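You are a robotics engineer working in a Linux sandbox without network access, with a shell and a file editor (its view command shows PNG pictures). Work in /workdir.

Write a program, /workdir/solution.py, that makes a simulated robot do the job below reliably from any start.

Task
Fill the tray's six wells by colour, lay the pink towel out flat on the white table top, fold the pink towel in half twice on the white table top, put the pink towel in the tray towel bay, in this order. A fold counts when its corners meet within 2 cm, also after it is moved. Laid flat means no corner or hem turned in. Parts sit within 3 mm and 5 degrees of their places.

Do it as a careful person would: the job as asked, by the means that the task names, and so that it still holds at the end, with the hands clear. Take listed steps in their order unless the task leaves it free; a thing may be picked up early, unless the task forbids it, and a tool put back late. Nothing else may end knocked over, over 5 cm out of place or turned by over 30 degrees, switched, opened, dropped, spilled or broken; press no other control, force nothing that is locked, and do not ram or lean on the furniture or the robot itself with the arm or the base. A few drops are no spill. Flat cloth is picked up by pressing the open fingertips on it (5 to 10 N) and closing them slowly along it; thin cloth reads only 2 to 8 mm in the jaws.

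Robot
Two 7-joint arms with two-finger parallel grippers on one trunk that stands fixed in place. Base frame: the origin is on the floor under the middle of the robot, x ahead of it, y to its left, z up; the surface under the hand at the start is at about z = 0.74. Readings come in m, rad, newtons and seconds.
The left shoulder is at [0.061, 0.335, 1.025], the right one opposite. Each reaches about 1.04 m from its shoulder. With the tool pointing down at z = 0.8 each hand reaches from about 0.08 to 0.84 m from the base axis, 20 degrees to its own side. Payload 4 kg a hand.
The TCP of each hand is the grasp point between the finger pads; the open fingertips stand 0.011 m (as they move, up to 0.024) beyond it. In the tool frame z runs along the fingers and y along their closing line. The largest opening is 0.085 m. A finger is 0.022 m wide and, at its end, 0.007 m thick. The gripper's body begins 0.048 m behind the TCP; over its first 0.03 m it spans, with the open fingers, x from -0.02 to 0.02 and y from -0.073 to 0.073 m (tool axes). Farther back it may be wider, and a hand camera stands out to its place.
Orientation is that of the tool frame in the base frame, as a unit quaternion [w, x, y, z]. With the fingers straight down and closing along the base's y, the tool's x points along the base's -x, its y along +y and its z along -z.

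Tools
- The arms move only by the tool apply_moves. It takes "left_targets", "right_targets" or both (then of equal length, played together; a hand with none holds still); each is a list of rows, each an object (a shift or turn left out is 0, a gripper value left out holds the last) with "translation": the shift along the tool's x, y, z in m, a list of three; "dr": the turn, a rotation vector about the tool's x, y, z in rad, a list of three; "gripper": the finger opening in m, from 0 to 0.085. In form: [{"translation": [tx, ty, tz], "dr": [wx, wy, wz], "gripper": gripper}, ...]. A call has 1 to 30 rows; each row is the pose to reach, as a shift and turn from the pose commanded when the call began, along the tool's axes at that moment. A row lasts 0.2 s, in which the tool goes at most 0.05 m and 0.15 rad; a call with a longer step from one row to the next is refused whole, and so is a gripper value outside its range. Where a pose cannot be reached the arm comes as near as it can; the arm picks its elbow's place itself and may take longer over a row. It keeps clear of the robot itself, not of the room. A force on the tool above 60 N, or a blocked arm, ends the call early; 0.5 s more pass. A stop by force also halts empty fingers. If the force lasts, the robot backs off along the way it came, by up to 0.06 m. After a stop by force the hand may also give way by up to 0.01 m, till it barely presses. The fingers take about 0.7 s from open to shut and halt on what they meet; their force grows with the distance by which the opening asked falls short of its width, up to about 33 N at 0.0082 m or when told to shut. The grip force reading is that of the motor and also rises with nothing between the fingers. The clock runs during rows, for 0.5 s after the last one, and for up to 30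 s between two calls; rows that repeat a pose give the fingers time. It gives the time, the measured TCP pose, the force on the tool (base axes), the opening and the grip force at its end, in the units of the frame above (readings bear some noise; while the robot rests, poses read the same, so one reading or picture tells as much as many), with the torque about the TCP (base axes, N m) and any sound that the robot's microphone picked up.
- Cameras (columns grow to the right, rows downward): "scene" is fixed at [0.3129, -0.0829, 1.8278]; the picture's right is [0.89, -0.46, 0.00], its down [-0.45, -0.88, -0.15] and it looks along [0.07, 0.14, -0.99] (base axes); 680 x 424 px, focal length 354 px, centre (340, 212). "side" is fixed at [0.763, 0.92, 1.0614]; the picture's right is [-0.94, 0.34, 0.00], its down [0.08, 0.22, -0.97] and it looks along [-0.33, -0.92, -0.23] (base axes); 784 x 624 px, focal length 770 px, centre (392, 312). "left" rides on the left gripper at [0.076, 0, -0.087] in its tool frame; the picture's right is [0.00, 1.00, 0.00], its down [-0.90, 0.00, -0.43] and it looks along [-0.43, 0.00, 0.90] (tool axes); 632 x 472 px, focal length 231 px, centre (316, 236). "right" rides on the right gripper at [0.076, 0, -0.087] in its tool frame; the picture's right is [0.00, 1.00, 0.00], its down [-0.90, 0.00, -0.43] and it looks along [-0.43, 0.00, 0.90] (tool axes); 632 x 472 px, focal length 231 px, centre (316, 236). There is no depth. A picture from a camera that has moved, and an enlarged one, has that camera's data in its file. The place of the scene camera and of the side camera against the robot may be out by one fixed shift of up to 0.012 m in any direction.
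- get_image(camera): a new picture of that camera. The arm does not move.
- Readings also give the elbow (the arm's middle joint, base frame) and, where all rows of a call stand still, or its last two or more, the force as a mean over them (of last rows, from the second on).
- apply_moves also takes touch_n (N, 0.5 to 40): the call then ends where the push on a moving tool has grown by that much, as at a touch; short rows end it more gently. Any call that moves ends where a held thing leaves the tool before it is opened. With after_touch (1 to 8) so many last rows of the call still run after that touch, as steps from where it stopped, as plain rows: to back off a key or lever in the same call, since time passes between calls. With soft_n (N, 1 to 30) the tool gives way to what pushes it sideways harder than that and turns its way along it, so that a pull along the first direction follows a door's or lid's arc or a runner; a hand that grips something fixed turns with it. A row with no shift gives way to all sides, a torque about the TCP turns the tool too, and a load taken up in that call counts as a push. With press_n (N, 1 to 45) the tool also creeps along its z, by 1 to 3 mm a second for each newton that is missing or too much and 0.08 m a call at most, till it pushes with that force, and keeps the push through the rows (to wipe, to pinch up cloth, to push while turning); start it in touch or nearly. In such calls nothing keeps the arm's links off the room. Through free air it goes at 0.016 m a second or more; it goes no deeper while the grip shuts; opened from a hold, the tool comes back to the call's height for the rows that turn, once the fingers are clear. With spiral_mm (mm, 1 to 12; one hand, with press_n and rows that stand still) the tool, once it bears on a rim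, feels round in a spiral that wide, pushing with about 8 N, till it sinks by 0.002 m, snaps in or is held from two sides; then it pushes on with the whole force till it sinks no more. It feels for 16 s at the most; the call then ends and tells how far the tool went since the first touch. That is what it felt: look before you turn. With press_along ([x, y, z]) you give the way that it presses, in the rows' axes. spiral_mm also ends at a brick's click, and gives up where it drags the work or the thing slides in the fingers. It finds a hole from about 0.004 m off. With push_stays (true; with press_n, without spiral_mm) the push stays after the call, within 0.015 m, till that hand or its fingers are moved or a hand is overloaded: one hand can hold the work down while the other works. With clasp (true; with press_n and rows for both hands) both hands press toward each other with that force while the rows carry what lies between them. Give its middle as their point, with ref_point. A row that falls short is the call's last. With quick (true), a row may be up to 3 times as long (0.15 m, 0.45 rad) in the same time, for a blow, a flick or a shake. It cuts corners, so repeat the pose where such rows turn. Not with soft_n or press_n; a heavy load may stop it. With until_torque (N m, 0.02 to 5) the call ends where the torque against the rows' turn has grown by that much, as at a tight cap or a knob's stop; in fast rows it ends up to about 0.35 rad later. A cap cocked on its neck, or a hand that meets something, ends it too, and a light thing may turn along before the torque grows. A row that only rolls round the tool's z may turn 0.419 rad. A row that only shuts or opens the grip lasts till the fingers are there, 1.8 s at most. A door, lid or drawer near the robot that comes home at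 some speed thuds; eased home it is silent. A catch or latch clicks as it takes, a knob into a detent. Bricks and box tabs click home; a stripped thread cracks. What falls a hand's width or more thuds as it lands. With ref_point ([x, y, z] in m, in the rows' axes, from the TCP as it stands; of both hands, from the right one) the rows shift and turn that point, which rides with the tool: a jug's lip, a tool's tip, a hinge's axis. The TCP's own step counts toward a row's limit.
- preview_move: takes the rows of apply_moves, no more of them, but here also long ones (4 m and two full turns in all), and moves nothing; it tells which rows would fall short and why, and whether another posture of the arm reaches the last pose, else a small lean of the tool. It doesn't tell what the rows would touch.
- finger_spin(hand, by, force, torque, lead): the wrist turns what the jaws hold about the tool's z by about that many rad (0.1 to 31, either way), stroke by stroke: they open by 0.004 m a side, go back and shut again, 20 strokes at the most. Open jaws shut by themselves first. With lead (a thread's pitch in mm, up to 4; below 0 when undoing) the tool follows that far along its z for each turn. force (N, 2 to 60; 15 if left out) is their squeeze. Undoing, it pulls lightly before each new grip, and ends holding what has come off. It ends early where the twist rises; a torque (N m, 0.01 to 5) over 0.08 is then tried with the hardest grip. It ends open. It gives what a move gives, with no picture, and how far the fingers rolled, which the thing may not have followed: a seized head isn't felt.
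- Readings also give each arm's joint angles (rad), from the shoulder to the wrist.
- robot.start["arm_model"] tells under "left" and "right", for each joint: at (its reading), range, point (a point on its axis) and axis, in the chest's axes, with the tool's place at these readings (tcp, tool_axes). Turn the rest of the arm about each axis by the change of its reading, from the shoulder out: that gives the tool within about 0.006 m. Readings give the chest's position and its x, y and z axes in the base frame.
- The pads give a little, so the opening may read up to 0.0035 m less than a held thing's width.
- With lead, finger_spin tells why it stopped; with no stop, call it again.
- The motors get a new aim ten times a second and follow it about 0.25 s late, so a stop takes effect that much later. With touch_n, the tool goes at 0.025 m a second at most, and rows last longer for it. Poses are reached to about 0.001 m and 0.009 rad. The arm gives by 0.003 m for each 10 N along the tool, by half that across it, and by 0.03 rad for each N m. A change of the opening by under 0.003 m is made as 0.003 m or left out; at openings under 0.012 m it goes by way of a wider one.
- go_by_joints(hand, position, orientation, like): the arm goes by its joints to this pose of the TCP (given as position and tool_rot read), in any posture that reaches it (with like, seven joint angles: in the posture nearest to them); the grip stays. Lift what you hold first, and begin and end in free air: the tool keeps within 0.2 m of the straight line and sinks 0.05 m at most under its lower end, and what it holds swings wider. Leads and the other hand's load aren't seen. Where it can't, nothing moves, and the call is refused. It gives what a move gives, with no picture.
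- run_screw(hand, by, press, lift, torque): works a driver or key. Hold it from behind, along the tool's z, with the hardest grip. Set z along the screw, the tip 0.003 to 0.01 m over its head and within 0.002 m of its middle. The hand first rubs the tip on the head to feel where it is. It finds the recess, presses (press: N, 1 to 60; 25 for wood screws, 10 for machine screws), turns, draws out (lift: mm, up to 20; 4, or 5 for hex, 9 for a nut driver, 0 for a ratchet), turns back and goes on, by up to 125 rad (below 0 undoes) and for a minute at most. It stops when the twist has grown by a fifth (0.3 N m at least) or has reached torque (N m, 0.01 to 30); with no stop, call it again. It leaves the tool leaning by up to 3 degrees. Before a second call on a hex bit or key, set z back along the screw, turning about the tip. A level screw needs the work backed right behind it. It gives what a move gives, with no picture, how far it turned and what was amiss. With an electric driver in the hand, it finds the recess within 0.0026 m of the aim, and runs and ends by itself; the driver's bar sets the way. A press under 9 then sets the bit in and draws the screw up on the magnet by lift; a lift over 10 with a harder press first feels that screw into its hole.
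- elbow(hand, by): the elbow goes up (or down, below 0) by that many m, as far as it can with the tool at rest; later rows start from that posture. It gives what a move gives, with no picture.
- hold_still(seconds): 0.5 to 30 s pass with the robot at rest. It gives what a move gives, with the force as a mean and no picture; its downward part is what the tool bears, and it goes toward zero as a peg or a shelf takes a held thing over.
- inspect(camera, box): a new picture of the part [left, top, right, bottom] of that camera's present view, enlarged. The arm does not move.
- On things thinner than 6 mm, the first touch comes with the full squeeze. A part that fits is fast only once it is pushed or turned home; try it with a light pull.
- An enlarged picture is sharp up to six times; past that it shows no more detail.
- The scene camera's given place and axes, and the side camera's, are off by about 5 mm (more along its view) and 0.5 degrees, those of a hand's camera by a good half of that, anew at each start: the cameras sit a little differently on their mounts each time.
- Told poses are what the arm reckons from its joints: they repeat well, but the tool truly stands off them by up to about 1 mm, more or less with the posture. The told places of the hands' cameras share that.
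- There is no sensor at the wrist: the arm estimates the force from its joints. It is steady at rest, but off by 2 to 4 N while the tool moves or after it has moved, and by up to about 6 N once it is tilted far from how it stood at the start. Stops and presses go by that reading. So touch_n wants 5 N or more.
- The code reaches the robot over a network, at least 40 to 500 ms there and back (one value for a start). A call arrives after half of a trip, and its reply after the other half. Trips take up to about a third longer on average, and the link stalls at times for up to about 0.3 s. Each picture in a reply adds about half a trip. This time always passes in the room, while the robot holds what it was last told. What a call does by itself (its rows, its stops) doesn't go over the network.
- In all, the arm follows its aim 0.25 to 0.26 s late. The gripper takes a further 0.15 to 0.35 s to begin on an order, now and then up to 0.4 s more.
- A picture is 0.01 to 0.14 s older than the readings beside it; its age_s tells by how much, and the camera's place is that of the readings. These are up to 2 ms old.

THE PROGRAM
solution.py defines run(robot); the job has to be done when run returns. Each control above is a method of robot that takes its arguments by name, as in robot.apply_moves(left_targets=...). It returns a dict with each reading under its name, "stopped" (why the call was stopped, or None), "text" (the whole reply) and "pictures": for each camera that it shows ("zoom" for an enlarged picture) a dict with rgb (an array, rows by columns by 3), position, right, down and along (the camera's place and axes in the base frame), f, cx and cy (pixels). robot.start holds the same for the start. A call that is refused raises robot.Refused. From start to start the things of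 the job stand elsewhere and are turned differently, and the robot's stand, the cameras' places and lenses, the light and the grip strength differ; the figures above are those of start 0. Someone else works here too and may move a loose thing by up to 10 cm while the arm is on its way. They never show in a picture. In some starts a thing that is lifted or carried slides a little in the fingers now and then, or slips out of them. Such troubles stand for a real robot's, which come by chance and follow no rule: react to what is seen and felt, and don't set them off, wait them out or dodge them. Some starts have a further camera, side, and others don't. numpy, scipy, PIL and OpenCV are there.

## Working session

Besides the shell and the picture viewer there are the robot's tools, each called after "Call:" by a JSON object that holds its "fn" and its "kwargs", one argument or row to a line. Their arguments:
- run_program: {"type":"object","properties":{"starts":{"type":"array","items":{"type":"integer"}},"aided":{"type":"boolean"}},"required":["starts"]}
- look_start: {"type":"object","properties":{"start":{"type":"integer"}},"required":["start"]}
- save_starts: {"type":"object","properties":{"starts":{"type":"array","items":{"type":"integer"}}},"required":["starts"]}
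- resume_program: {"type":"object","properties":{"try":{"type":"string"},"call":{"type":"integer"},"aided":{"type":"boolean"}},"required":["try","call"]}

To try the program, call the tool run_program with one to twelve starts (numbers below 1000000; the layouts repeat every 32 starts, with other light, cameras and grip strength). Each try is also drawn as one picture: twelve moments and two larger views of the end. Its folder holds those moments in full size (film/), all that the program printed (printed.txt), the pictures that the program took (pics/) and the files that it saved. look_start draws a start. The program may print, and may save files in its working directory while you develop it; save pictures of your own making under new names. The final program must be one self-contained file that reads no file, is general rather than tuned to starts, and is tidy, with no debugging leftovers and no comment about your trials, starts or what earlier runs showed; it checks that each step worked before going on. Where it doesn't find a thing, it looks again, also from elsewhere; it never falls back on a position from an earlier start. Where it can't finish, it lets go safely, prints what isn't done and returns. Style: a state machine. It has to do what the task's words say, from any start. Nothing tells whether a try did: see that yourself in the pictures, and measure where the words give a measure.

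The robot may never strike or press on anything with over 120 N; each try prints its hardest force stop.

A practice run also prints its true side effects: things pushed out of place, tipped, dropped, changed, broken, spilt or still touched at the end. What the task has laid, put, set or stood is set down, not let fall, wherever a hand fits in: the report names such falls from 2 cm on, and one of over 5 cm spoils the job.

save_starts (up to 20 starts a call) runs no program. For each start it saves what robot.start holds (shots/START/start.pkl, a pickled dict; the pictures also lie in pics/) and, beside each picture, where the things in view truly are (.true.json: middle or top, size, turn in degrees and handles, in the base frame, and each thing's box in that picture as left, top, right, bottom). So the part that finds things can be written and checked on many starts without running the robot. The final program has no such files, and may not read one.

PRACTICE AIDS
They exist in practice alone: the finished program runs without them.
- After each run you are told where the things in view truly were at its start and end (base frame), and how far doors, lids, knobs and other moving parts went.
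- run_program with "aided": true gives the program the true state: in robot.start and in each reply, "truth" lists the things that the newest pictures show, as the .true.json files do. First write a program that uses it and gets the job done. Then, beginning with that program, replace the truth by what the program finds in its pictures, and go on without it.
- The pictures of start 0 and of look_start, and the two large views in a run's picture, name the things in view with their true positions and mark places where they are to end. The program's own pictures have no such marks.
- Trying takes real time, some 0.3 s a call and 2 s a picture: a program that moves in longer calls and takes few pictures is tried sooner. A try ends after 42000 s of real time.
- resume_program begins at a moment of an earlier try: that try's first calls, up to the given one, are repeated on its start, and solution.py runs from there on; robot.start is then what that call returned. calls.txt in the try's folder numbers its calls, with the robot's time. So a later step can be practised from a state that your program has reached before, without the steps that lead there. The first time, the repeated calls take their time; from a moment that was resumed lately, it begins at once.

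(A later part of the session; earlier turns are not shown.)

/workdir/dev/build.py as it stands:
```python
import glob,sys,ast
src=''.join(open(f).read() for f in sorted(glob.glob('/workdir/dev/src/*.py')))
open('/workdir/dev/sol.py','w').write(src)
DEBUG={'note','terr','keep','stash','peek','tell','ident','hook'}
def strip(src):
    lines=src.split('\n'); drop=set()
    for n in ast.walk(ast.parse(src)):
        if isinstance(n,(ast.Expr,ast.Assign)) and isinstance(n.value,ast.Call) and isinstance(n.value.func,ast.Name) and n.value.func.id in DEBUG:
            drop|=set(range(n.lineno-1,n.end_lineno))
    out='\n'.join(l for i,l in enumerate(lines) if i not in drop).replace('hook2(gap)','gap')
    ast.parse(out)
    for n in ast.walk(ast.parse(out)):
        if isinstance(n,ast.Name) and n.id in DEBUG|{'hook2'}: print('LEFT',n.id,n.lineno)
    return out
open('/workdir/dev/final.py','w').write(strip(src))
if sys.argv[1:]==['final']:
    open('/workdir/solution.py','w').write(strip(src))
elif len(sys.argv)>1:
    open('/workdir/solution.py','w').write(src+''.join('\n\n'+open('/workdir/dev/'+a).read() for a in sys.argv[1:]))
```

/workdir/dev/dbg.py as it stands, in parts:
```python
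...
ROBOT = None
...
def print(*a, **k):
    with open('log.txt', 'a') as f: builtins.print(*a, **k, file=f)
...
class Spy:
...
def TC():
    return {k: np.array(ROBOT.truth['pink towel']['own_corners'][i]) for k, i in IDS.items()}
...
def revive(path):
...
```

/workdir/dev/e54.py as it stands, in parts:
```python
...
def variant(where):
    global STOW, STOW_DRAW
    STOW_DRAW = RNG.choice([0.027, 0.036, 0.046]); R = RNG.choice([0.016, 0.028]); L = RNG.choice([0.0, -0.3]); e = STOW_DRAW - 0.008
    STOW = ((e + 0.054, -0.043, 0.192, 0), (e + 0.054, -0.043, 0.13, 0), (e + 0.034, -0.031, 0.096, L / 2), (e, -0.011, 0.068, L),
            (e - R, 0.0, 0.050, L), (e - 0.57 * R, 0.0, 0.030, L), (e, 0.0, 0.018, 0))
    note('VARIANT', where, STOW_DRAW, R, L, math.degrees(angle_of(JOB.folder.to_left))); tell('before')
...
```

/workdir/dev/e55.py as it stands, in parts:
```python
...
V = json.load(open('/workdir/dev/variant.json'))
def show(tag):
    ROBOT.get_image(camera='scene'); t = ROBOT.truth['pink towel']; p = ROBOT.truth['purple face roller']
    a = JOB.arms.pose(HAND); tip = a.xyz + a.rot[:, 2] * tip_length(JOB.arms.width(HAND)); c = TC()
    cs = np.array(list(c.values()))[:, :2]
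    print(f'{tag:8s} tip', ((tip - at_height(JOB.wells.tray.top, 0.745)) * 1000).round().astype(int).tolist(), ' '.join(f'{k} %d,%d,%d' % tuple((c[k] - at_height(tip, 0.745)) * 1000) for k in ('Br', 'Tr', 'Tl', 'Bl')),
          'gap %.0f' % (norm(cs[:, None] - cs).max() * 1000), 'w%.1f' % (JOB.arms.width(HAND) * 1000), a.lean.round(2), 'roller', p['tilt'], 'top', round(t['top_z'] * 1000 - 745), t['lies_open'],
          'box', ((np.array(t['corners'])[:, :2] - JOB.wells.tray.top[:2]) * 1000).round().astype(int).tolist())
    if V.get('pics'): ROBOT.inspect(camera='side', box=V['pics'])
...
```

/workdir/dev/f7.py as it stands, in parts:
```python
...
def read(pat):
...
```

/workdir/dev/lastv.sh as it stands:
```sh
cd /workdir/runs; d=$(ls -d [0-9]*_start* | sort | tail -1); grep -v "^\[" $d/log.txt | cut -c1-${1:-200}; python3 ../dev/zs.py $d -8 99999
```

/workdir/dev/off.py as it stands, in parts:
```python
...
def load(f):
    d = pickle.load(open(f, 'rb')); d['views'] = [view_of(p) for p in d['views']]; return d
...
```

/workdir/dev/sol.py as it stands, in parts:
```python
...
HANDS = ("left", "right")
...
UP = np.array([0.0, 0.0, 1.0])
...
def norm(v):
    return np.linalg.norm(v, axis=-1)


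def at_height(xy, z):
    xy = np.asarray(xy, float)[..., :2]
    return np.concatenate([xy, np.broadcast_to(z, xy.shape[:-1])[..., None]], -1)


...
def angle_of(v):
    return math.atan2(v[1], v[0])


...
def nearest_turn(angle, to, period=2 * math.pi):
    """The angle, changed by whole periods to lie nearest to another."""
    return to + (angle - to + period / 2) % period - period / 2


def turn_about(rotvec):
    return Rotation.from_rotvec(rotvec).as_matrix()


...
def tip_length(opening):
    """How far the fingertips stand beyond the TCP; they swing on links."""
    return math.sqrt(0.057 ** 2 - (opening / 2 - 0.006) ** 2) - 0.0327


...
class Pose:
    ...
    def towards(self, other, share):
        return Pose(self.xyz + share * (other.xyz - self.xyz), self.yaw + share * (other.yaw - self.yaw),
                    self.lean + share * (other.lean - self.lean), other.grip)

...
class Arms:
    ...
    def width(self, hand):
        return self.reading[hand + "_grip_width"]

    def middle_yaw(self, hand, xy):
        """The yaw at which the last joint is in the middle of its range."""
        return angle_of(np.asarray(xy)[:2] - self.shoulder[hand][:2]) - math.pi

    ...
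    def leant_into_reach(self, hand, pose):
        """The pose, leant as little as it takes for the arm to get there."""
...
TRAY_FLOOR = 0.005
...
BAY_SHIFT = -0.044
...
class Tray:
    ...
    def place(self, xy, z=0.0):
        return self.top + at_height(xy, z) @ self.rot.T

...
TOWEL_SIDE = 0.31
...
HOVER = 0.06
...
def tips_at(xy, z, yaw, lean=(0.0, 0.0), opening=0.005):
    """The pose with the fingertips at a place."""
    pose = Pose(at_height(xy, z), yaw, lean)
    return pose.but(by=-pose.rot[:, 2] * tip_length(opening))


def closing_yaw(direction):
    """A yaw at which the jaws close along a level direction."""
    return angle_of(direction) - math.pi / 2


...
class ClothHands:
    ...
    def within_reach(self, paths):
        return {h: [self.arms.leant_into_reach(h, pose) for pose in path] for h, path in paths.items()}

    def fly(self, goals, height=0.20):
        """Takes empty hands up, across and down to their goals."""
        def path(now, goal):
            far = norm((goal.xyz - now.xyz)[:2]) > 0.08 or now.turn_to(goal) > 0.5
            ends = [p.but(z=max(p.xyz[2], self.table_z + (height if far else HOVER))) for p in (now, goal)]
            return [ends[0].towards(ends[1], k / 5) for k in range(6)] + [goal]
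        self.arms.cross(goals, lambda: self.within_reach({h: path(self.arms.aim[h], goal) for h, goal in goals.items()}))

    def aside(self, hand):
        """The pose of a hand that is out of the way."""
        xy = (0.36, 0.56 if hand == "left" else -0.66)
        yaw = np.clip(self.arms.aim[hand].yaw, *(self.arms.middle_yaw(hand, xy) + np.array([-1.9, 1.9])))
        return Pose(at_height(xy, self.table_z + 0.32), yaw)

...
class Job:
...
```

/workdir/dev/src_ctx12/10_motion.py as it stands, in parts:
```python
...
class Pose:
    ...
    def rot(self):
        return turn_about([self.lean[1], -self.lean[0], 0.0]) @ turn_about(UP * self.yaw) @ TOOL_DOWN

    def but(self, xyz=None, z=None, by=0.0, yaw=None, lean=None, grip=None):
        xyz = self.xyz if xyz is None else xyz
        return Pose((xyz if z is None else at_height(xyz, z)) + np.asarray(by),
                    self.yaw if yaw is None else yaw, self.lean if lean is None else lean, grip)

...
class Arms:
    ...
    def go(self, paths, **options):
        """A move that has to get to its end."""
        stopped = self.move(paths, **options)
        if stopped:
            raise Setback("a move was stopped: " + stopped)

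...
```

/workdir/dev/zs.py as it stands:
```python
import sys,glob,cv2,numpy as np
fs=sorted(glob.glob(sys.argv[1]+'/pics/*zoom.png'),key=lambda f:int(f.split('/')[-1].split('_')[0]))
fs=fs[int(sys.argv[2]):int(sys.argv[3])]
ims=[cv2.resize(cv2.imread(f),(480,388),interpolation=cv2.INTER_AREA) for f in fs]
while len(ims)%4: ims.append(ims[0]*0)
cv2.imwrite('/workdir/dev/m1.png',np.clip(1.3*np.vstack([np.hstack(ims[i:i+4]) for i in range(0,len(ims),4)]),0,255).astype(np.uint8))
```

View /workdir/dev/m1.png

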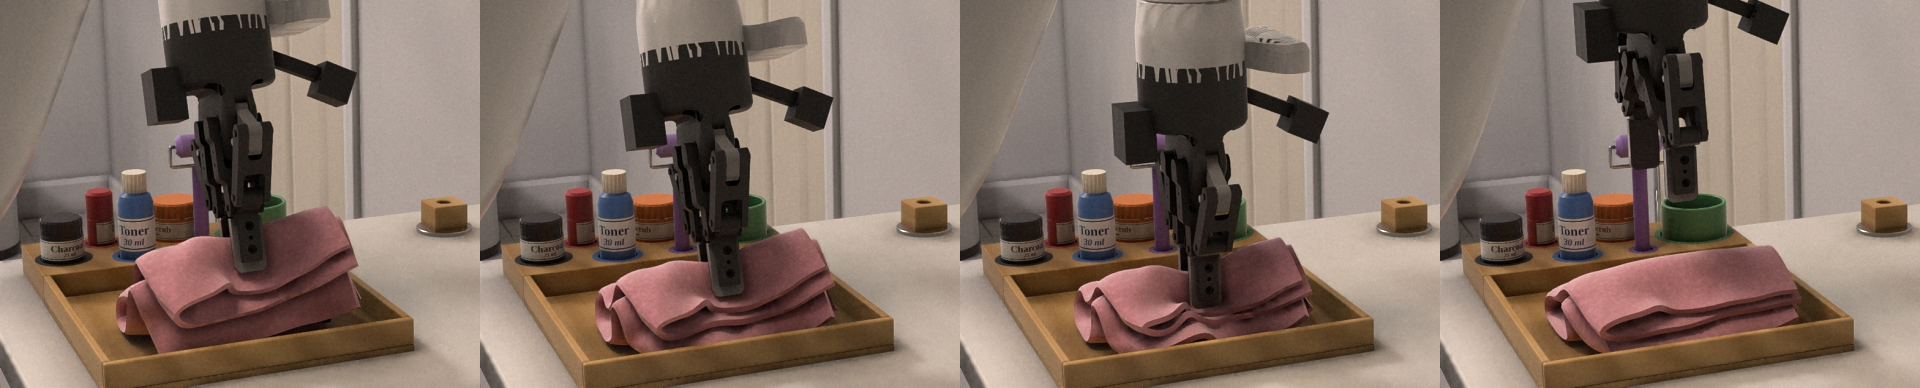

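```bash
cd /workdir/dev; cat >> e55.py <<'EOF'
    if 'flat' in V:
        F = V['flat']
        ROBOT.get_image(camera='scene'); box = np.array(ROBOT.truth['pink towel']['corners'])[:, :2]
        order = np.argsort(box @ along); roll = box[order[2:]].mean(0); hem = box[order[:2]].mean(0)
        pull = F['length'] - (roll - hem) @ along
        yaw2 = yaw + turn if not F.get('across') else nearest_turn(closing_yaw(across), yaw + turn, math.pi)
        at = lambda z: tips_at(roll - F['inset'] * along, f.table_z + TRAY_FLOOR + z, yaw2, F['lean'] * along, opening=F['open'])
        arms.go(cloth.within_reach({hand: [at(0.09).but(grip=F['open']), at(0.032)]}), speed=0.15, rest=2)
        for _ in range(2): arms.go({hand: arms.aim[hand].but()}, rest=4, press_n=F['force'], press_along=(arms.aim[hand].rot.T @ -UP).tolist())
        print('force', arms.reading[hand + '_force'], 'pull', pull); show('pressed')
        arms.go({hand: [arms.aim[hand].but(by=at_height(pull * along * k / 10, 0.0)) for k in range(1, 11)]}, press_n=F['force'], press_along=(arms.aim[hand].rot.T @ -UP).tolist())
        print('force', arms.reading[hand + '_force']); show('pulled')
        arms.go(cloth.within_reach({hand: [arms.aim[hand].but(by=at_height(-0.02 * along, 0.07))]})); show('flat')
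        print('tray', np.array(ROBOT.truth['facial tray']['centre'][:2]) - tray.top[:2])
EOF
cat > variant.json <<'EOF'
{"revive": "/workdir/runs/078_start70/k16_corner.pkl", "hand": "left", "inset": 0.055, "side": 0.070, "aim": [0.0, 0.0], "draw": -0.034, "opening": 0.085, "pics": [140, 200, 400, 410], "parts": 1, "rows": 12, "force": 8, "shown": [2,3],
 "path": [[0.045, 0, 0.192, 0.0], [0.045, 0, 0.10, 0.0], [0.025, 0, 0.078, -0.15], [-0.028, 0, 0.062, -0.3], [-0.022, 0, 0.040, -0.3], [-0.014, 0, 0.026, -0.15], [-0.008, 0.0, 0.018, 0.0]],
 "flat": {"length": 0.168, "inset": 0.020, "lean": 0.35, "open": 0.005, "force": 6}}
EOF
python3 build.py dbg.py e55.py; cd ..; python3 -c "import solution"; sed -n 137,222p dev/src/10_motion.py
```

```text
                return stopped
            start = end
        return None

    def _tracks(self, paths, speed, rest):
        tracks = {h: [] for h in paths}
        last = {h: self.aim[h] for h in paths}
        for goals in zip(*paths.values()):
            goals = dict(zip(paths, goals))
            rows = max(max(norm(g.xyz - last[h].xyz) / (speed * ROW_TIME), last[h].turn_to(g) / 0.14)
                       for h, g in goals.items())
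            rows = max(1, math.ceil(rows))
            for h, goal in goals.items():
                tracks[h] += [last[h].towards(goal, (i + 1) / rows) for i in range(rows)]
            last = goals
        return {h: t + t[-1:] * rest for h, t in tracks.items()}

    def _play(self, tracks, options):
        targets = {}
        for h, track in tracks.items():
            aim = self.aim[h]
            rows = targets[h + "_targets"] = []
            for pose in track:
                rows.append({"translation": (aim.rot.T @ (pose.xyz - aim.xyz)).tolist(),
                             "dr": Rotation.from_matrix(aim.rot.T @ pose.rot).as_rotvec().tolist()})
                if pose.grip is not None:
                    rows[-1]["gripper"] = self.opening[h] = float(np.clip(pose.grip, 0, FULL_OPEN))
        try:
            self.reading = self.robot.apply_moves(**targets, **options)
        except self.robot.Refused as refusal:
            raise Setback(f"a move was refused: {refusal}") from None
        stopped = self.reading["stopped"]
        if not stopped and OUT_OF_REACH in self.reading["text"]:
            stopped = OUT_OF_REACH
        for h, track in tracks.items():
            measured = self.pose(h) if stopped else Pose.of(self.pose(h).xyz, self.pose(h).rot, track[-1].yaw)
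            settled = not stopped and not options and norm(measured.xyz - track[-1].xyz) < 0.002
            self.aim[h] = track[-1].towards(measured, 0.3 if settled else 1.0)
        return stopped

    def go(self, paths, **options):
        """A move that has to get to its end."""
        stopped = self.move(paths, **options)
        if stopped:
            raise Setback("a move was stopped: " + stopped)

    def grip(self, hand, opening):
        return self.move({hand: self.aim[hand].but(grip=opening)})

    def easy_joints(self, hand, pose):
        """Roughly the joint angles that reach a pose with the elbow up."""
        middle = self.middle_yaw(hand, pose.xyz)
        return [-SIDES[hand] * (middle + math.pi), 0.5, 0.0, 1.5, 0.0, 1.1, -SIDES[hand] * (pose.yaw - middle)]

    def wound_up(self, hand):
        """Whether the shoulder has drifted far from its easy posture."""
        joints = self.reading[hand + "_joint angles"]
        return abs(joints[0] - self.easy_joints(hand, self.aim[hand])[0]) > 1.3 or joints[1] < -0.1

    def unwind(self, hand):
        """Goes up, then through free air by the joints, and ends high over the table in the easy posture."""
        note('unwind', hand, self.reading[hand + '_joint angles'])
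        if self.aim[hand].xyz[2] < TABLE_Z + 0.22:
            self.move({hand: self.leant_into_reach(hand, self.aim[hand].but(z=TABLE_Z + 0.28))})
        pose = Pose(at_height(REST_AT[hand], TABLE_Z + 0.30), self.middle_yaw(hand, REST_AT[hand]))
        x, y, z, w = Rotation.from_matrix(pose.rot).as_quat().tolist()
        try:
            self.reading = self.robot.go_by_joints(hand=hand, position=pose.xyz.tolist(),
                                                   orientation=[w, x, y, z], like=self.easy_joints(hand, pose))
        except self.robot.Refused as refusal:
            raise Setback(f"the {hand} arm finds no way: {refusal}") from None
        self.forget_aim(hand)

    def cross(self, hands, paths):
        """Moves through free air along the paths that a function lays from where the hands are. An
        arm that has wound itself up, or that falls short, is brought into its easy posture first."""
        for last_try in (False, True):
            for hand in hands:
                if last_try or self.wound_up(hand):
                    self.unwind(hand)
            stopped = self.move(paths())
            if not stopped:
                return
            if last_try or stopped != OUT_OF_REACH:
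                raise Setback("a move was stopped: " + stopped)
```

Call:
{"fn": "resume_program", "kwargs": {
  "try": "078_start70",
  "call": 313,
  "aided": true
}}

```text
start 70: the program ran to its end; ended at 615 s after 40 calls; force stops 0; side effects: none; picture: runs/085_start70/film.png
truly, at the start (base frame, m): green mask cup middle [0.497, 0.355, 0.763], turned -88.0 degrees; orange scrub pot middle [0.496, 0.273, 0.765], turned -115.0 degrees; blue toner flask middle [0.565, 0.095, 0.783], turned -26.0 degrees; black charcoal tub middle [0.632, -0.067, 0.766], turned 56.0 degrees; red balm stick middle [0.593, 0.023, 0.771], turned 32.0 degrees; purple face roller middle [0.766, 0.399, 0.796], turned -25.0 degrees; pink towel middle [0.757, 0.215, 0.758], its own corners [[0.773, 0.225, 0.743], [0.871, 0.178, 0.744], [0.646, 0.14, 0.743], [0.733, 0.34, 0.744]], 37% lying open; white table top top [0.558, -0.256, 0.74], turned 90.0 degrees; tray towel bay top [0.34, 0.225, 0.745], turned 90.0 degrees; facial tray middle [0.34, 0.269, 0.752], turned -90.0 degrees; roller holder middle [0.598, 0.394, 0.753], turned -90.0 degrees
truly, at the end (base frame, m): green mask cup middle [0.415, 0.374, 0.768], turned -88.0 degrees; orange scrub pot middle [0.353, 0.393, 0.77], turned -69.0 degrees; blue toner flask middle [0.311, 0.351, 0.788], turned -26.0 degrees; black charcoal tub middle [0.255, 0.367, 0.771], turned 9.0 degrees; red balm stick middle [0.292, 0.4, 0.776], turned 92.0 degrees; purple face roller middle [0.361, 0.345, 0.801], turned 0.0 degrees; pink towel middle [0.344, 0.23, 0.764], its own corners [[0.416, 0.163, 0.758], [0.409, 0.153, 0.751], [0.417, 0.237, 0.748], [0.415, 0.173, 0.772]], 23% lying open; white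 table top top [0.558, -0.256, 0.74], turned 90.0 degrees; tray towel bay top [0.34, 0.225, 0.745], turned 90.0 degrees; facial tray middle [0.34, 0.269, 0.752], turned -90.0 degrees; roller holder middle [0.598, 0.394, 0.753], turned -90.0 degrees; folded grey t-shirt middle [0.412, -0.79, 0.769], turned -89.0 degrees; folded grey t-shirt middle [0.429, -0.785, 0.749], turned -91.0 degrees
```

```bash
cd /workdir; bash dev/lastv.sh
```

```text
pinched  tip [195, -439, 6] Br 68,-41,-2 Tr 59,-55,7 Tl 65,-47,9 Bl 49,-50,18 gap 21 w18.8 [ 0.02 -0.03] roller 0 top 40 0.21 box [[112, -357], [115, -494], [254, -494], [255, -358]]
carried  tip [7, -20, 185] Br 60,-21,108 Tr 53,-39,144 Tl 63,-42,167 Bl 54,-43,178 gap 23 w17.2 [0.01 0.  ] roller 0 top 213 0.12 box [[-70, -54], [70, -62], [77, 6], [-75, 20]]
lay2     tip [9, -95, 63] Br 67,23,3 Tr 63,-34,26 Tl 68,-34,53 Bl 57,-37,65 gap 62 w16.4 [ 0.02 -0.31] roller 0 top 94 0.15 box [[-73, -33], [-59, -139], [77, -129], [79, -31]]
lay3     tip [8, -89, 41] Br 68,17,3 Tr 64,-43,15 Tl 70,-34,34 Bl 59,-35,45 gap 61 w16.0 [ 0.02 -0.31] roller 0 top 73 0.17 box [[-73, -26], [-57, -141], [72, -132], [79, -26]]
force [1.2, -3.9, 4.5]
open0    tip [8, -42, 19] Br 64,-26,3 Tr 64,-84,26 Tl 66,-73,33 Bl 56,-71,37 gap 58 w85.6 [ 0.02 -0.02] roller 0 top 61 0.19 box [[-76, -8], [-51, -131], [73, -126], [81, -8]]
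stowed   tip [8, -41, 96] Br 63,-26,3 Tr 57,-100,4 Tl 63,-98,15 Bl 61,-90,26 gap 74 w85.2 [ 0.04 -0.01] roller 0 top 49 0.22 box [[-77, -134], [72, -139], [81, -9], [-76, -6]]
force [-0.3, -0.6, 2.1] pull 0.03900431884170413
pressed  tip [2, -29, 18] Br 69,-38,3 Tr 63,-112,4 Tl 69,-108,17 Bl 67,-99,29 gap 74 w5.2 [0.01 0.34] roller 0 top 49 0.23 box [[-76, -131], [72, -137], [80, -9], [-75, -5]]
force [-0.8, -3.6, 5.9]
pulled   tip [3, 9, 14] Br 70,-40,3 Tr 62,-121,8 Tl 69,-111,17 Bl 67,-100,29 gap 81 w5.6 [0.01 0.34] roller 0 top 49 0.23 box [[-74, -94], [65, -112], [80, 28], [-74, 31]]
flat     tip [2, -10, 82] Br 71,-20,3 Tr 63,-104,6 Tl 70,-94,13 Bl 69,-84,27 gap 84 w5.6 [0.03 0.33] roller 0 top 47 0.23 box [[-78, -97], [65, -114], [81, 28], [-75, 31]]
tray [-0.0038  0.0019]
```

View /workdir/dev/m1.png

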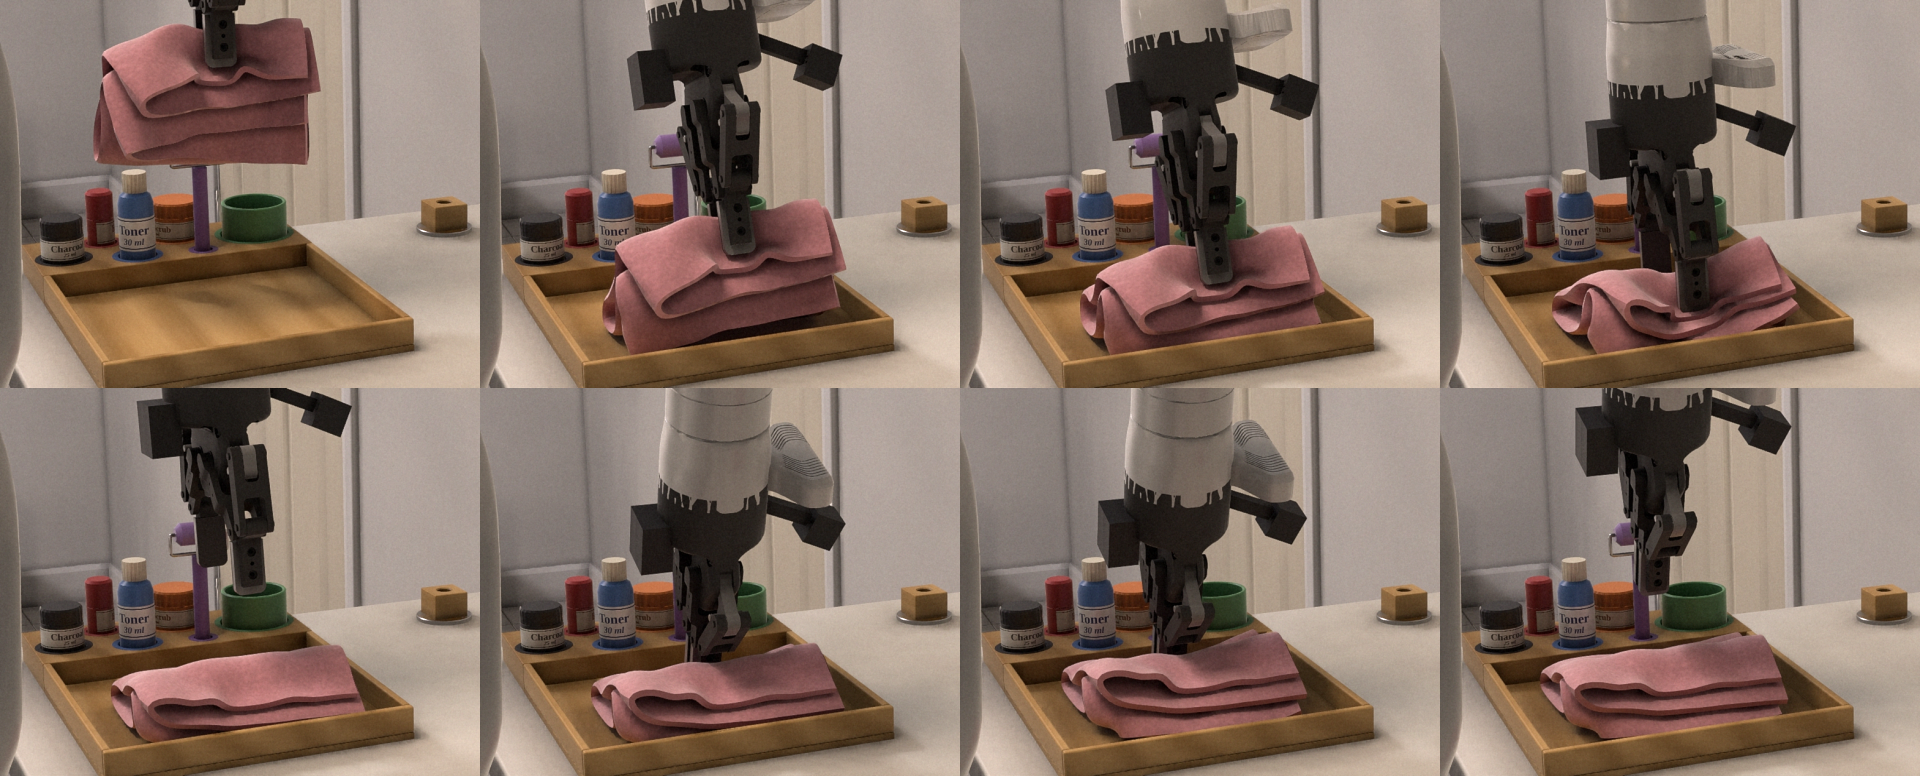

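```bash
cd /workdir; grep -il "scoop\|diag" dev/*.py; grep -n -i "scoop\|diag" dev/e*.py dev/x*.py | cut -c1-220 | head -20; ls runs | sed 's/_start.*//' | sort | uniq -c | awk '{printf "%s:%s ", $2, $1}'; sed -n 1,60p dev/e52.py | cut -c1-220
```

```text
dev/e48.py
dev/final.py
dev/lib0.py
dev/sol.py
dev/xg.py
dev/e48.py:2:def stow_y(path, press=5, opening=0.06, force=9, inset=0.04, side=0.05, hand='right', diag=0.6, wide=0.06):
dev/e48.py:15:    lay = [tips_at(end + d * L + max(d, 0) * diag * N, floor + z, yaw + turn, -ln * L) for d, z, ln in ((0.075, 0.192, 0), (0.075, 0.13, 0), *path)]
dev/xg.py:371:def corner_views(tag, hand, at, diag, oblique=True):
dev/xg.py:375:    base = aimed(hand, at, -diag, 1.35, 0.21)
dev/xg.py:377:    if oblique: poses += [aimed(hand, at, heading(angle_of(-diag) + d), 0.85, 0.21) for d in (-0.5, 0.5)]
dev/xg.py:384:    stash(tag, views=views, at=at, diag=diag)
003:1 004:1 005:1 006:1 007:4 008:12 009:8 010:8 011:1 012:1 013:1 014:1 015:1 016:1 017:1 018:1 019:1 020:1 021:1 022:1 023:1 024:1 025:1 026:1 027:1 028:1 029:1 030:1 031:1 032:1 033:12 034:1 035:1 036:1 037:1 038:1 039:1 040:1 041:1 042:1 043:1 044:1 045:1 046:1 047:1 048:1 049:1 050:1 051:1 052:2 053:12 054:1 055:1 056:1 057:1 058:1 059:1 060:1 061:1 062:1 063:1 064:1 065:1 066:1 067:1 068:1 069:12 070:1 071:8 072:6 073:8 074:1 075:12 076:12 077:12 078:12 079:1 080:1 081:1 082:1 083:1 084:1 085:1 LIMIT = 1500
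def hook2(gap): return 0.0 if gap < 0.028 else gap
def true_gap():
    c = np.array(ROBOT.truth['pink towel']['own_corners']); return norm(c[:, None] - c).max()
def look_both(f, guess, floor):
    hand = 'left' if floor else 'right'; other = HANDS[hand == 'left']
    f.cloth.fly({other: f.cloth.aside(other)})
    for tag, inset, side in (('old', 0.045, 0.016), ('new', 0.0, 0.070)):
        try:
            f.cloth.fly({hand: f.at_corner('right', guess, inset, 0.082 + floor, hand=hand, side_inset=side).but(grip=PINCH_OPENING)})
            note('VIEW', tag); f.corners_near('right', guess, 3 + floor / LAYER, 0.035, hand)
        except Setback as e: print(e)
def stow_exp():
    f, tray, cloth, arms = JOB.folder, JOB.wells.tray, JOB.cloth, JOB.arms
    floor = 0.0
    for cycle in range(9):
        ROBOT.get_image(camera='scene')
        corner = np.array(ROBOT.truth['pink towel']['own_corners'])[:, :2].mean(0)
        if cycle < 2: look_both(f, corner, floor)
        INSET, W, F = [(0.052, 0.066, 10.0), (0.058, 0.078, 10.0), (0.055, 0.072, 14.0)][RNG.integers(3)]
        R = RNG.choice([0.0, 0.016, 0.032]); mode = RNG.choice(['taut', 'taut', 'half', 'old']); P = RNG.choice([4.0, 8.0])
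        note('VARIANT', cycle, INSET, W, R, mode, P)
        tell('before')
        start = corner + INSET * f.to_left - SIDE_INSET * f.to_far
        body = corner + TOWEL_SIDE / 4 * (f.to_left - f.to_far) - start
        turn = nearest_turn(angle_of(tray.rot[:2, 1]) - angle_of(f.to_left), 0)
        rot = turn_about(UP * turn)[:2, :2]
        along, across = rot @ f.to_left, rot @ f.to_far
        end = tray.place([0.0, BAY_SHIFT + 0.004])[:2] - rot @ body
        hand = min(HANDS, key=lambda h: max(norm(xy - arms.shoulder[h][:2]) for xy in (start, end + 0.05 * along)))
        other = HANDS[hand == "left"]
        yaw = nearest_turn(closing_yaw(f.to_left), arms.middle_yaw(hand, (start + end) / 2), math.pi)
        cloth.fly({other: cloth.aside(other)})
        cloth.nip({hand: arms.leant_into_reach(hand, tips_at(start, f.table_z + floor + 4 * LAYER, yaw, opening=W))}, W, F)
        tell('pinched3')
        w = arms.width(hand)
        if w < 0.0165:
            a = arms.aim[hand]
            arms.go({hand: [a.but(by=at_height(-f.to_left * (W - w) / 2 * np.clip((k - 1.5) / 8, 0, 1), 0.0), grip=w + (W - w) * min(1, k / 8)) for k in range(1, 11)]}, press_n=7)
            arms.go(cloth.within_reach({hand: [arms.aim[hand].but(by=UP * 0.06)]})); tell('undone')
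            continue
        lift = [tips_at(start + d * unit(body), f.table_z + z, yaw) for d, z in ((0.03, 0.083), (0.073, 0.198))]
        path = ((0.092, 0.192), (0.092, 0.13), (0.072, 0.096), (0.038, 0.066), (0.012, 0.044), (0.012 + 0.4 * R, 0.028), (0.012 + R, 0.018))
        lay = [tips_at(end + d * along - 0.6 * max(d - 0.02 - R * (z < 0.04), 0) * across, f.table_z + TRAY_FLOOR + z, yaw + turn) for d, z in path]
        arms.go(cloth.within_reach({hand: lift + [lift[-1].towards(lay[0], k / 4) for k in range(1, 5)]}), speed=0.18, rest=2)
        cloth.check_hold([hand])
        arms.go(cloth.within_reach({hand: lay[1:-1]}), speed=0.1, rest=2)
        idle = np.clip(arms.reading[hand + '_force'][2], -1, 3)
        arms.go(cloth.within_reach({hand: lay[-1:]}), speed=0.1)
        tell('held3')
        if mode == 'old':
            arms.go({hand: arms.aim[hand].but(grip=W + 0.01)}, press_n=7)
        else:
            arms.go({hand: arms.aim[hand].but()}, rest=4, press_n=P + idle)
            T = (W - w) / 2 + R * (1 if mode == 'taut' else 0.5); a = arms.aim[hand]
            note('pressed', a.xyz[2] - tip_length(w) - 0.745, arms.reading[hand + '_force'][2], idle, T)
            arms.go({hand: [a.but(by=at_height(-along * T * np.clip((k - 1.5) / 8, 0, 1), 0.0), grip=w + (W - w) * min(1, k / 8)) for k in range(1, 11)]}, press_n=P + idle)
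        arms.go(cloth.within_reach({hand: [arms.aim[hand].but(by=UP * 0.08)]}))
        tell('stowed')
        f.to_left, f.to_far = along, across
```

```bash
cd /workdir/dev; cat > e56.py <<'EOF'
import glob as _g, json
V = json.load(open('/workdir/dev/variant.json'))
def show(tag, pic=True):
    ROBOT.get_image(camera='scene'); t = ROBOT.truth['pink towel']; p = ROBOT.truth['purple face roller']
    a = JOB.arms.pose(HAND); tip = a.xyz + a.rot[:, 2] * tip_length(JOB.arms.width(HAND)); c = TC()
    cs = np.array(list(c.values()))[:, :2]
    print(f'{tag:8s} tip', ((tip - at_height(JOB.wells.tray.top, 0.745)) * 1000).round().astype(int).tolist(), ' '.join(f'{k} %d,%d,%d' % tuple((c[k] - at_height(tip, 0.745)) * 1000) for k in ('Br', 'Tr', 'Tl', 'Bl')),
          'gap %.0f' % (norm(cs[:, None] - cs).max() * 1000), 'w%.1f' % (JOB.arms.width(HAND) * 1000), 'F', JOB.arms.reading[HAND + '_force'], 'roller', p['tilt'], 'top', round(t['top_z'] * 1000 - 745), t['lies_open'],
          'box', ((np.array(t['corners'])[:, :2] - JOB.wells.tray.top[:2]) * 1000).round().astype(int).tolist())
    if pic:
        s = SIDE; d = (tip + at_height([0, 0.02], -0.01) - s['position']); z = d @ s['along']; u, v = s['cx'] + s['f'] * (d @ s['right']) / z, s['cy'] + s['f'] * (d @ s['down']) / z
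        r = s['f'] * 0.14 / z
        ROBOT.inspect(camera='side', box=[int(max(0, u - r)), int(v - 0.8 * r), int(u + r), int(v + 0.8 * r)])
def run(robot):
    global JOB, ROBOT, HAND, SIDE
    ROBOT = Spy(robot); JOB = Job(ROBOT); revive(V['revive'])
    SIDE = {k: np.array(v) for k, v in ROBOT.get_image(camera='side')['pictures']['side'].items()}
    f, arms, cloth, tray = JOB.folder, JOB.arms, JOB.cloth, JOB.wells.tray
    ROBOT.get_image(camera='scene'); corner = np.array(list(TC().values()))[:, :2].mean(0)
    W = V['W']
    start = corner + (W / 2 - V['out']) * f.to_left - V['side'] * f.to_far
    hem = corner - V['side'] * f.to_far
    body = corner + TOWEL_SIDE / 4 * (f.to_left - f.to_far) - hem
    turn = nearest_turn(angle_of(tray.rot[:2, 1]) - angle_of(f.to_left), 0)
    rot = turn_about(UP * turn)[:2, :2]
    along, across = rot @ f.to_left, rot @ f.to_far
    end = tray.place([0, BAY_SHIFT])[:2] - rot @ body
    hand = HAND = V['hand']; other = HANDS[hand == "left"]
    yaw = nearest_turn(closing_yaw(f.to_left), arms.middle_yaw(hand, (start + end) / 2), math.pi)
    cloth.fly({other: cloth.aside(other)})
    pose = arms.leant_into_reach(hand, tips_at(start, f.table_z + (W / 2 + 0.007) * math.sin(V['lean']), yaw, V['lean'] * f.to_left, opening=W))
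    print('lean', pose.lean)
    cloth.fly({hand: pose.but(by=UP * HOVER, grip=W)})
    arms.go({hand: pose.but(by=UP * 0.008)}, speed=0.15, rest=2)
    press = V['F'] + np.clip(arms.reading[hand + "_force"][2], -1, 3)
    down = dict(press_n=press, press_along=(arms.aim[hand].rot.T @ -UP).tolist())
    for _ in range(2): arms.go({hand: arms.aim[hand].but()}, rest=4, **down)
    show('pressed')
    for w, lean, shift in V['close']:
        a = arms.aim[hand]; w0 = arms.width(hand); tip = a.xyz + a.rot[:, 2] * tip_length(w0)
        b = a.but(lean=a.lean + lean * f.to_left); b = b.but(xyz=tip - b.rot[:, 2] * tip_length(w0) + at_height(shift * f.to_left, 0.0), grip=w)
        arms.go({hand: b}, **down); show('closed')
    lift = [tips_at(hem + d * f.to_left, f.table_z + z, yaw, ln * f.to_left) for d, z, ln in V['lift']]
    lay = [tips_at(end + a * along, f.table_z + TRAY_FLOOR + z, yaw + turn, lean * along) for a, z, lean in V['path']]
    arms.go(cloth.within_reach({hand: lift}), speed=0.18, rest=2); show('lifted')
    if V.get('stop'): return
    arms.go(cloth.within_reach({hand: [lift[-1].towards(lay[0], k / 4) for k in range(1, 5)]}), speed=0.18, rest=2)
    show('carried')
    for k, pose in enumerate(lay[1:]):
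        arms.go(cloth.within_reach({hand: [pose]}), speed=0.1); k in V.get('shown', [5]) and show('lay%d' % k)
    arms.go({hand: arms.aim[hand].but(grip=V['opening'], by=at_height(V['shift'][0] * along, V['shift'][1]))}); show('open')
    arms.go(cloth.within_reach({hand: [arms.aim[hand].but(by=-0.04 * arms.aim[hand].rot[:, 2]), arms.aim[hand].but(by=UP * 0.10)]}))
    show('stowed')
EOF
cat > variant.json <<'EOF'
{"revive": "/workdir/runs/078_start70/k16_corner.pkl", "hand": "left", "W": 0.072, "out": 0.014, "side": 0.070, "lean": 0.22, "F": 14, "close": [[0.0, 0, 0]],
 "lift": [[0.035, 0.05, 0.2], [0.07, 0.12, 0.1], [0.12, 0.20, 0.0]],
 "path": [[0.135, 0.20, 0.0], [0.135, 0.14, 0.0], [0.105, 0.105, 0.0], [0.065, 0.072, 0.0], [0.035, 0.05, 0.0], [0.028, 0.036, 0.0]], "shown": [2, 4], "opening": 0.08, "shift": [0.0, 0.006]}
EOF
python3 build.py dbg.py e56.py; cd ..; python3 -c "import solution"
```

```text
(no output)
```

Call:
{"fn": "resume_program", "kwargs": {
  "try": "078_start70",
  "call": 313,
  "aided": true
}}

```text
start 70: the program ran to its end; ended at 601 s after 33 calls; force stops 0; side effects: none; picture: runs/086_start70/film.png
truly, at the start (base frame, m): green mask cup middle [0.497, 0.355, 0.763], turned -88.0 degrees; orange scrub pot middle [0.496, 0.273, 0.765], turned -115.0 degrees; blue toner flask middle [0.565, 0.095, 0.783], turned -26.0 degrees; black charcoal tub middle [0.632, -0.067, 0.766], turned 56.0 degrees; red balm stick middle [0.593, 0.023, 0.771], turned 32.0 degrees; purple face roller middle [0.766, 0.399, 0.796], turned -25.0 degrees; pink towel middle [0.757, 0.215, 0.758], its own corners [[0.773, 0.225, 0.743], [0.871, 0.178, 0.744], [0.646, 0.14, 0.743], [0.733, 0.34, 0.744]], 37% lying open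; white table top top [0.558, -0.256, 0.74], turned 90.0 degrees; tray towel bay top [0.34, 0.225, 0.745], turned 90.0 degrees; facial tray middle [0.34, 0.269, 0.752], turned -90.0 degrees; roller holder middle [0.598, 0.394, 0.753], turned -90.0 degrees
truly, at the end (base frame, m): green mask cup middle [0.415, 0.374, 0.768], turned -88.0 degrees; orange scrub pot middle [0.353, 0.393, 0.77], turned -69.0 degrees; blue toner flask middle [0.311, 0.351, 0.788], turned -26.0 degrees; black charcoal tub middle [0.255, 0.367, 0.771], turned 9.0 degrees; red balm stick middle [0.292, 0.4, 0.776], turned 92.0 degrees; purple face roller middle [0.361, 0.345, 0.801], turned 0.0 degrees; pink towel middle [0.343, 0.193, 0.761], its own corners [[0.42, 0.127, 0.777], [0.41, 0.114, 0.785], [0.417, 0.124, 0.767], [0.418, 0.132, 0.781]], 26% lying open; white table top top [0.558, -0.256, 0.74], turned 90.0 degrees; tray towel bay top [0.34, 0.225, 0.745], turned 90.0 degrees; facial tray middle [0.34, 0.269, 0.752], turned -90.0 degrees; folded grey t-shirt middle [0.412, -0.79, 0.769], turned -89.0 degrees; folded grey t-shirt middle [0.429, -0.785, 0.749], turned -91.0 degrees; roller holder middle [0.598, 0.394, 0.753], turned -90.0 degrees
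```

```bash
cd /workdir; bash dev/lastv.sh
```

```text
lean [0.1242 0.0856]
pressed  tip [193, -469, 1] Br 69,-19,-1 Tr 63,-31,8 Tl 69,-19,10 Bl 62,-16,16 gap 15 w75.6 F [-1.0, 1.7, 12.4] roller 0 top 28 0.27 box [[101, -343], [104, -494], [256, -500], [257, -337]]
closed   tip [198, -468, 4] Br 55,-39,5 Tr 40,-46,10 Tl 58,-33,36 Bl 54,-16,51 gap 33 w18.8 F [-0.7, 6.8, 23.8] roller 0 top 53 0.22 box [[107, -368], [126, -516], [254, -507], [259, -359]]
lifted   tip [191, -369, 174] Br 58,-34,172 Tr 42,-43,176 Tl 67,-11,213 Bl 56,35,216 gap 80 w13.2 F [1.3, -0.4, -2.7] roller 0 top 220 0.11 box [[124, -416], [249, -404], [247, -334], [104, -327]]
carried  tip [10, 14, 200] Br 59,-33,197 Tr 44,-42,201 Tl 67,-12,241 Bl 56,34,244 gap 78 w13.2 F [0.5, -1.3, -1.3] roller 0 top 246 0.1 box [[-77, 50], [-56, -35], [69, -19], [66, 49]]
lay2     tip [8, -56, 72] Br 57,-34,71 Tr 42,-43,74 Tl 66,-13,112 Bl 60,27,115 gap 73 w13.2 F [0.5, 0.5, -1.7] roller 0 top 118 0.17 box [[-80, 19], [-56, -105], [66, -90], [75, 13]]
lay4     tip [9, -94, 37] Br 56,-36,38 Tr 40,-44,41 Tl 65,-20,72 Bl 64,14,79 gap 64 w13.2 F [2.5, -1.0, -0.9] roller 0 top 82 0.21 box [[-83, 1], [-56, -141], [65, -130], [73, 1]]
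open     tip [8, -93, 54] Br 64,-49,22 Tr 57,-59,40 Tl 67,-46,32 Bl 65,-41,36 gap 20 w80.4 F [2.0, -1.1, -1.2] roller 0 top 41 0.26 box [[-83, 1], [-84, -144], [66, -153], [73, 1]]
stowed   tip [8, -93, 154] Br 65,-50,22 Tr 58,-60,40 Tl 68,-47,32 Bl 66,-42,36 gap 20 w80.4 F [1.6, -0.2, -2.0] roller 0 top 41 0.26 box [[-83, 1], [-84, -144], [66, -153], [73, 1]]
```

View /workdir/dev/m1.png

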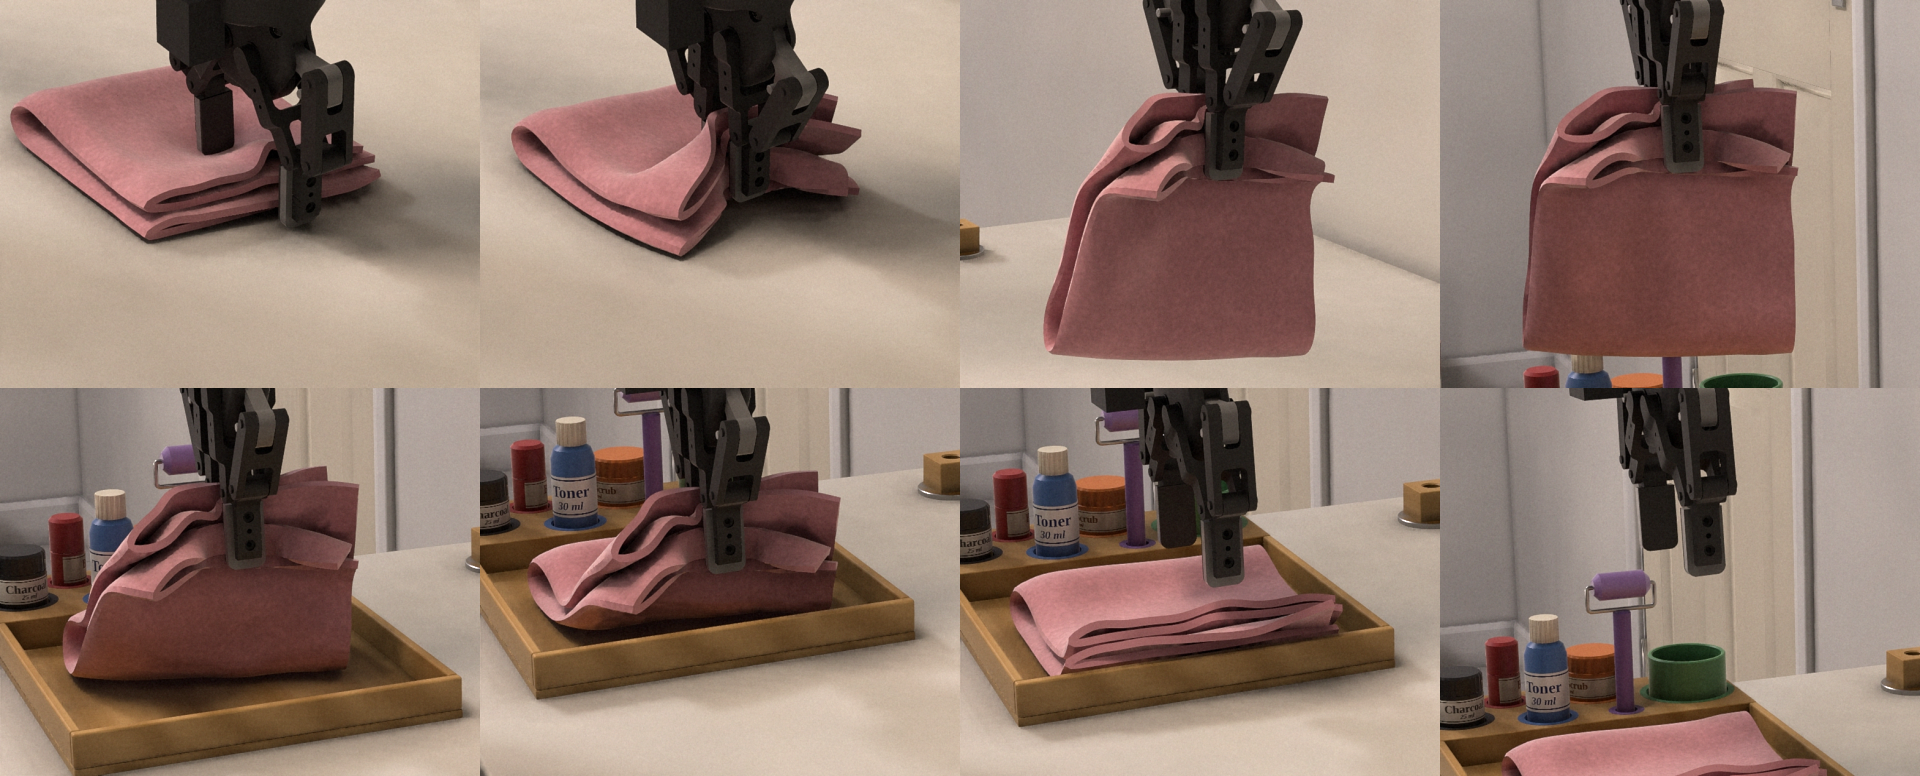

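```bash
cd /workdir/dev
python3 - <<'EOF'
s=open('e56.py').read()
s=s.replace("    cloth.fly({hand: pose.but(by=UP * HOVER, grip=W)})\n","    cloth.fly({hand: pose.but(by=UP * HOVER, grip=W)}); show('before', False)\n")
open('e56.py','w').write(s)
EOF
cat > variant.json <<'EOF'
{"revive": "/workdir/runs/078_start70/k16_corner.pkl", "hand": "right", "W": 0.072, "out": 0.016, "side": 0.070, "lean": 0.24, "F": 14, "close": [[0.0, 0, 0]],
 "lift": [[0.035, 0.05, 0.25], [0.08, 0.11, 0.25], [0.13, 0.19, 0.25]],
 "path": [[0.145, 0.19, 0.3], [0.145, 0.125, 0.3], [0.105, 0.092, 0.35], [0.08, 0.07, 0.4], [0.062, 0.048, 0.45], [0.054, 0.030, 0.5]], "shown": [2, 4], "opening": 0.06, "shift": [0.0, 0.004]}
EOF
python3 build.py dbg.py e56.py; cd ..; python3 -c "import solution"
```

```text
(no output)
```

Call:
{"fn": "resume_program", "kwargs": {
  "try": "078_start70",
  "call": 313,
  "aided": true
}}

```text
start 70: the program ran to its end; ended at 605 s after 34 calls; force stops 0; side effects: none; picture: runs/087_start70/film.png
truly, at the start (base frame, m): green mask cup middle [0.497, 0.355, 0.763], turned -88.0 degrees; orange scrub pot middle [0.496, 0.273, 0.765], turned -115.0 degrees; blue toner flask middle [0.565, 0.095, 0.783], turned -26.0 degrees; black charcoal tub middle [0.632, -0.067, 0.766], turned 56.0 degrees; red balm stick middle [0.593, 0.023, 0.771], turned 32.0 degrees; purple face roller middle [0.766, 0.399, 0.796], turned -25.0 degrees; pink towel middle [0.757, 0.215, 0.758], its own corners [[0.773, 0.225, 0.743], [0.871, 0.178, 0.744], [0.646, 0.14, 0.743], [0.733, 0.34, 0.744]], 37% lying open; white table top top [0.558, -0.256, 0.74], turned 90.0 degrees; tray towel bay top [0.34, 0.225, 0.745], turned 90.0 degrees; facial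 tray middle [0.34, 0.269, 0.752], turned -90.0 degrees; roller holder middle [0.598, 0.394, 0.753], turned -90.0 degrees
truly, at the end (base frame, m): green mask cup middle [0.415, 0.374, 0.768], turned -88.0 degrees; orange scrub pot middle [0.353, 0.393, 0.77], turned -69.0 degrees; blue toner flask middle [0.311, 0.351, 0.788], turned -26.0 degrees; black charcoal tub middle [0.255, 0.367, 0.771], turned 9.0 degrees; red balm stick middle [0.292, 0.4, 0.776], turned 92.0 degrees; purple face roller middle [0.361, 0.345, 0.801], turned 0.0 degrees; pink towel middle [0.347, 0.218, 0.759], its own corners [[0.419, 0.146, 0.759], [0.418, 0.143, 0.754], [0.415, 0.13, 0.748], [0.418, 0.153, 0.765]], 26% lying open; white table top top [0.558, -0.256, 0.74], turned 90.0 degrees; tray towel bay top [0.34, 0.225, 0.745], turned 90.0 degrees; facial tray middle [0.34, 0.269, 0.752], turned -90.0 degrees; roller holder middle [0.598, 0.394, 0.753], turned -90.0 degrees
```

```bash
cd /workdir; bash dev/lastv.sh
```

```text
lean [0.0241 0.2452]
before   tip [189, -466, 67] Br 72,-21,-1 Tr 66,-33,8 Tl 73,-20,10 Bl 67,-18,16 gap 15 w72.0 F [0.7, -0.9, -1.7] roller 0 top 28 0.27 box [[101, -342], [104, -494], [256, -500], [257, -336]]
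pressed  tip [191, -472, -2] Br 72,-17,-1 Tr 65,-29,8 Tl 72,-17,10 Bl 66,-14,16 gap 15 w76.0 F [-1.1, -4.4, 11.8] roller 0 top 28 0.27 box [[102, -344], [104, -494], [256, -501], [257, -337]]
closed   tip [193, -464, 2] Br 58,-38,4 Tr 46,-46,6 Tl 64,-31,36 Bl 58,-4,57 gap 44 w18.4 F [-0.3, 1.7, 16.4] roller 0 top 57 0.22 box [[105, -362], [123, -509], [252, -502], [258, -354]]
lifted   tip [192, -360, 175] Br 59,-36,171 Tr 46,-44,172 Tl 68,-27,210 Bl 58,18,228 gap 64 w14.4 F [0.8, -0.6, 0.3] roller 0 top 229 0.1 box [[128, -408], [251, -396], [263, -338], [112, -323]]
carried  tip [8, 24, 190] Br 60,-34,184 Tr 48,-42,184 Tl 68,-28,224 Bl 58,14,245 gap 58 w14.0 F [0.8, -2.4, -0.9] roller 0 top 245 0.11 box [[-66, -13], [76, -4], [79, 49], [-72, 61]]
lay2     tip [8, -41, 70] Br 60,-34,62 Tr 48,-41,61 Tl 65,-36,99 Bl 59,4,126 gap 47 w14.0 F [1.0, -1.4, -1.0] roller 0 top 126 0.18 box [[-65, -80], [73, -78], [83, 27], [-72, 38]]
lay4     tip [7, -67, 30] Br 60,-32,18 Tr 48,-40,17 Tl 64,-41,53 Bl 58,-4,86 gap 37 w14.0 F [0.5, -0.5, 0.3] roller 0 top 87 0.22 box [[-66, -106], [71, -109], [83, 24], [-74, 30]]
open     tip [7, -69, 38] Br 61,-44,14 Tr 57,-49,22 Tl 63,-47,34 Bl 62,-42,45 gap 9 w59.6 F [1.1, -0.6, 0.1] roller 0 top 61 0.24 box [[-74, 30], [-63, -125], [71, -117], [83, 25]]
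stowed   tip [7, -70, 139] Br 64,-67,3 Tr 67,-54,9 Tl 68,-51,14 Bl 67,-44,20 gap 23 w59.6 F [0.5, -1.3, 0.2] roller 0 top 34 0.26 box [[-82, -125], [71, -137], [83, 25], [-74, 30]]
```

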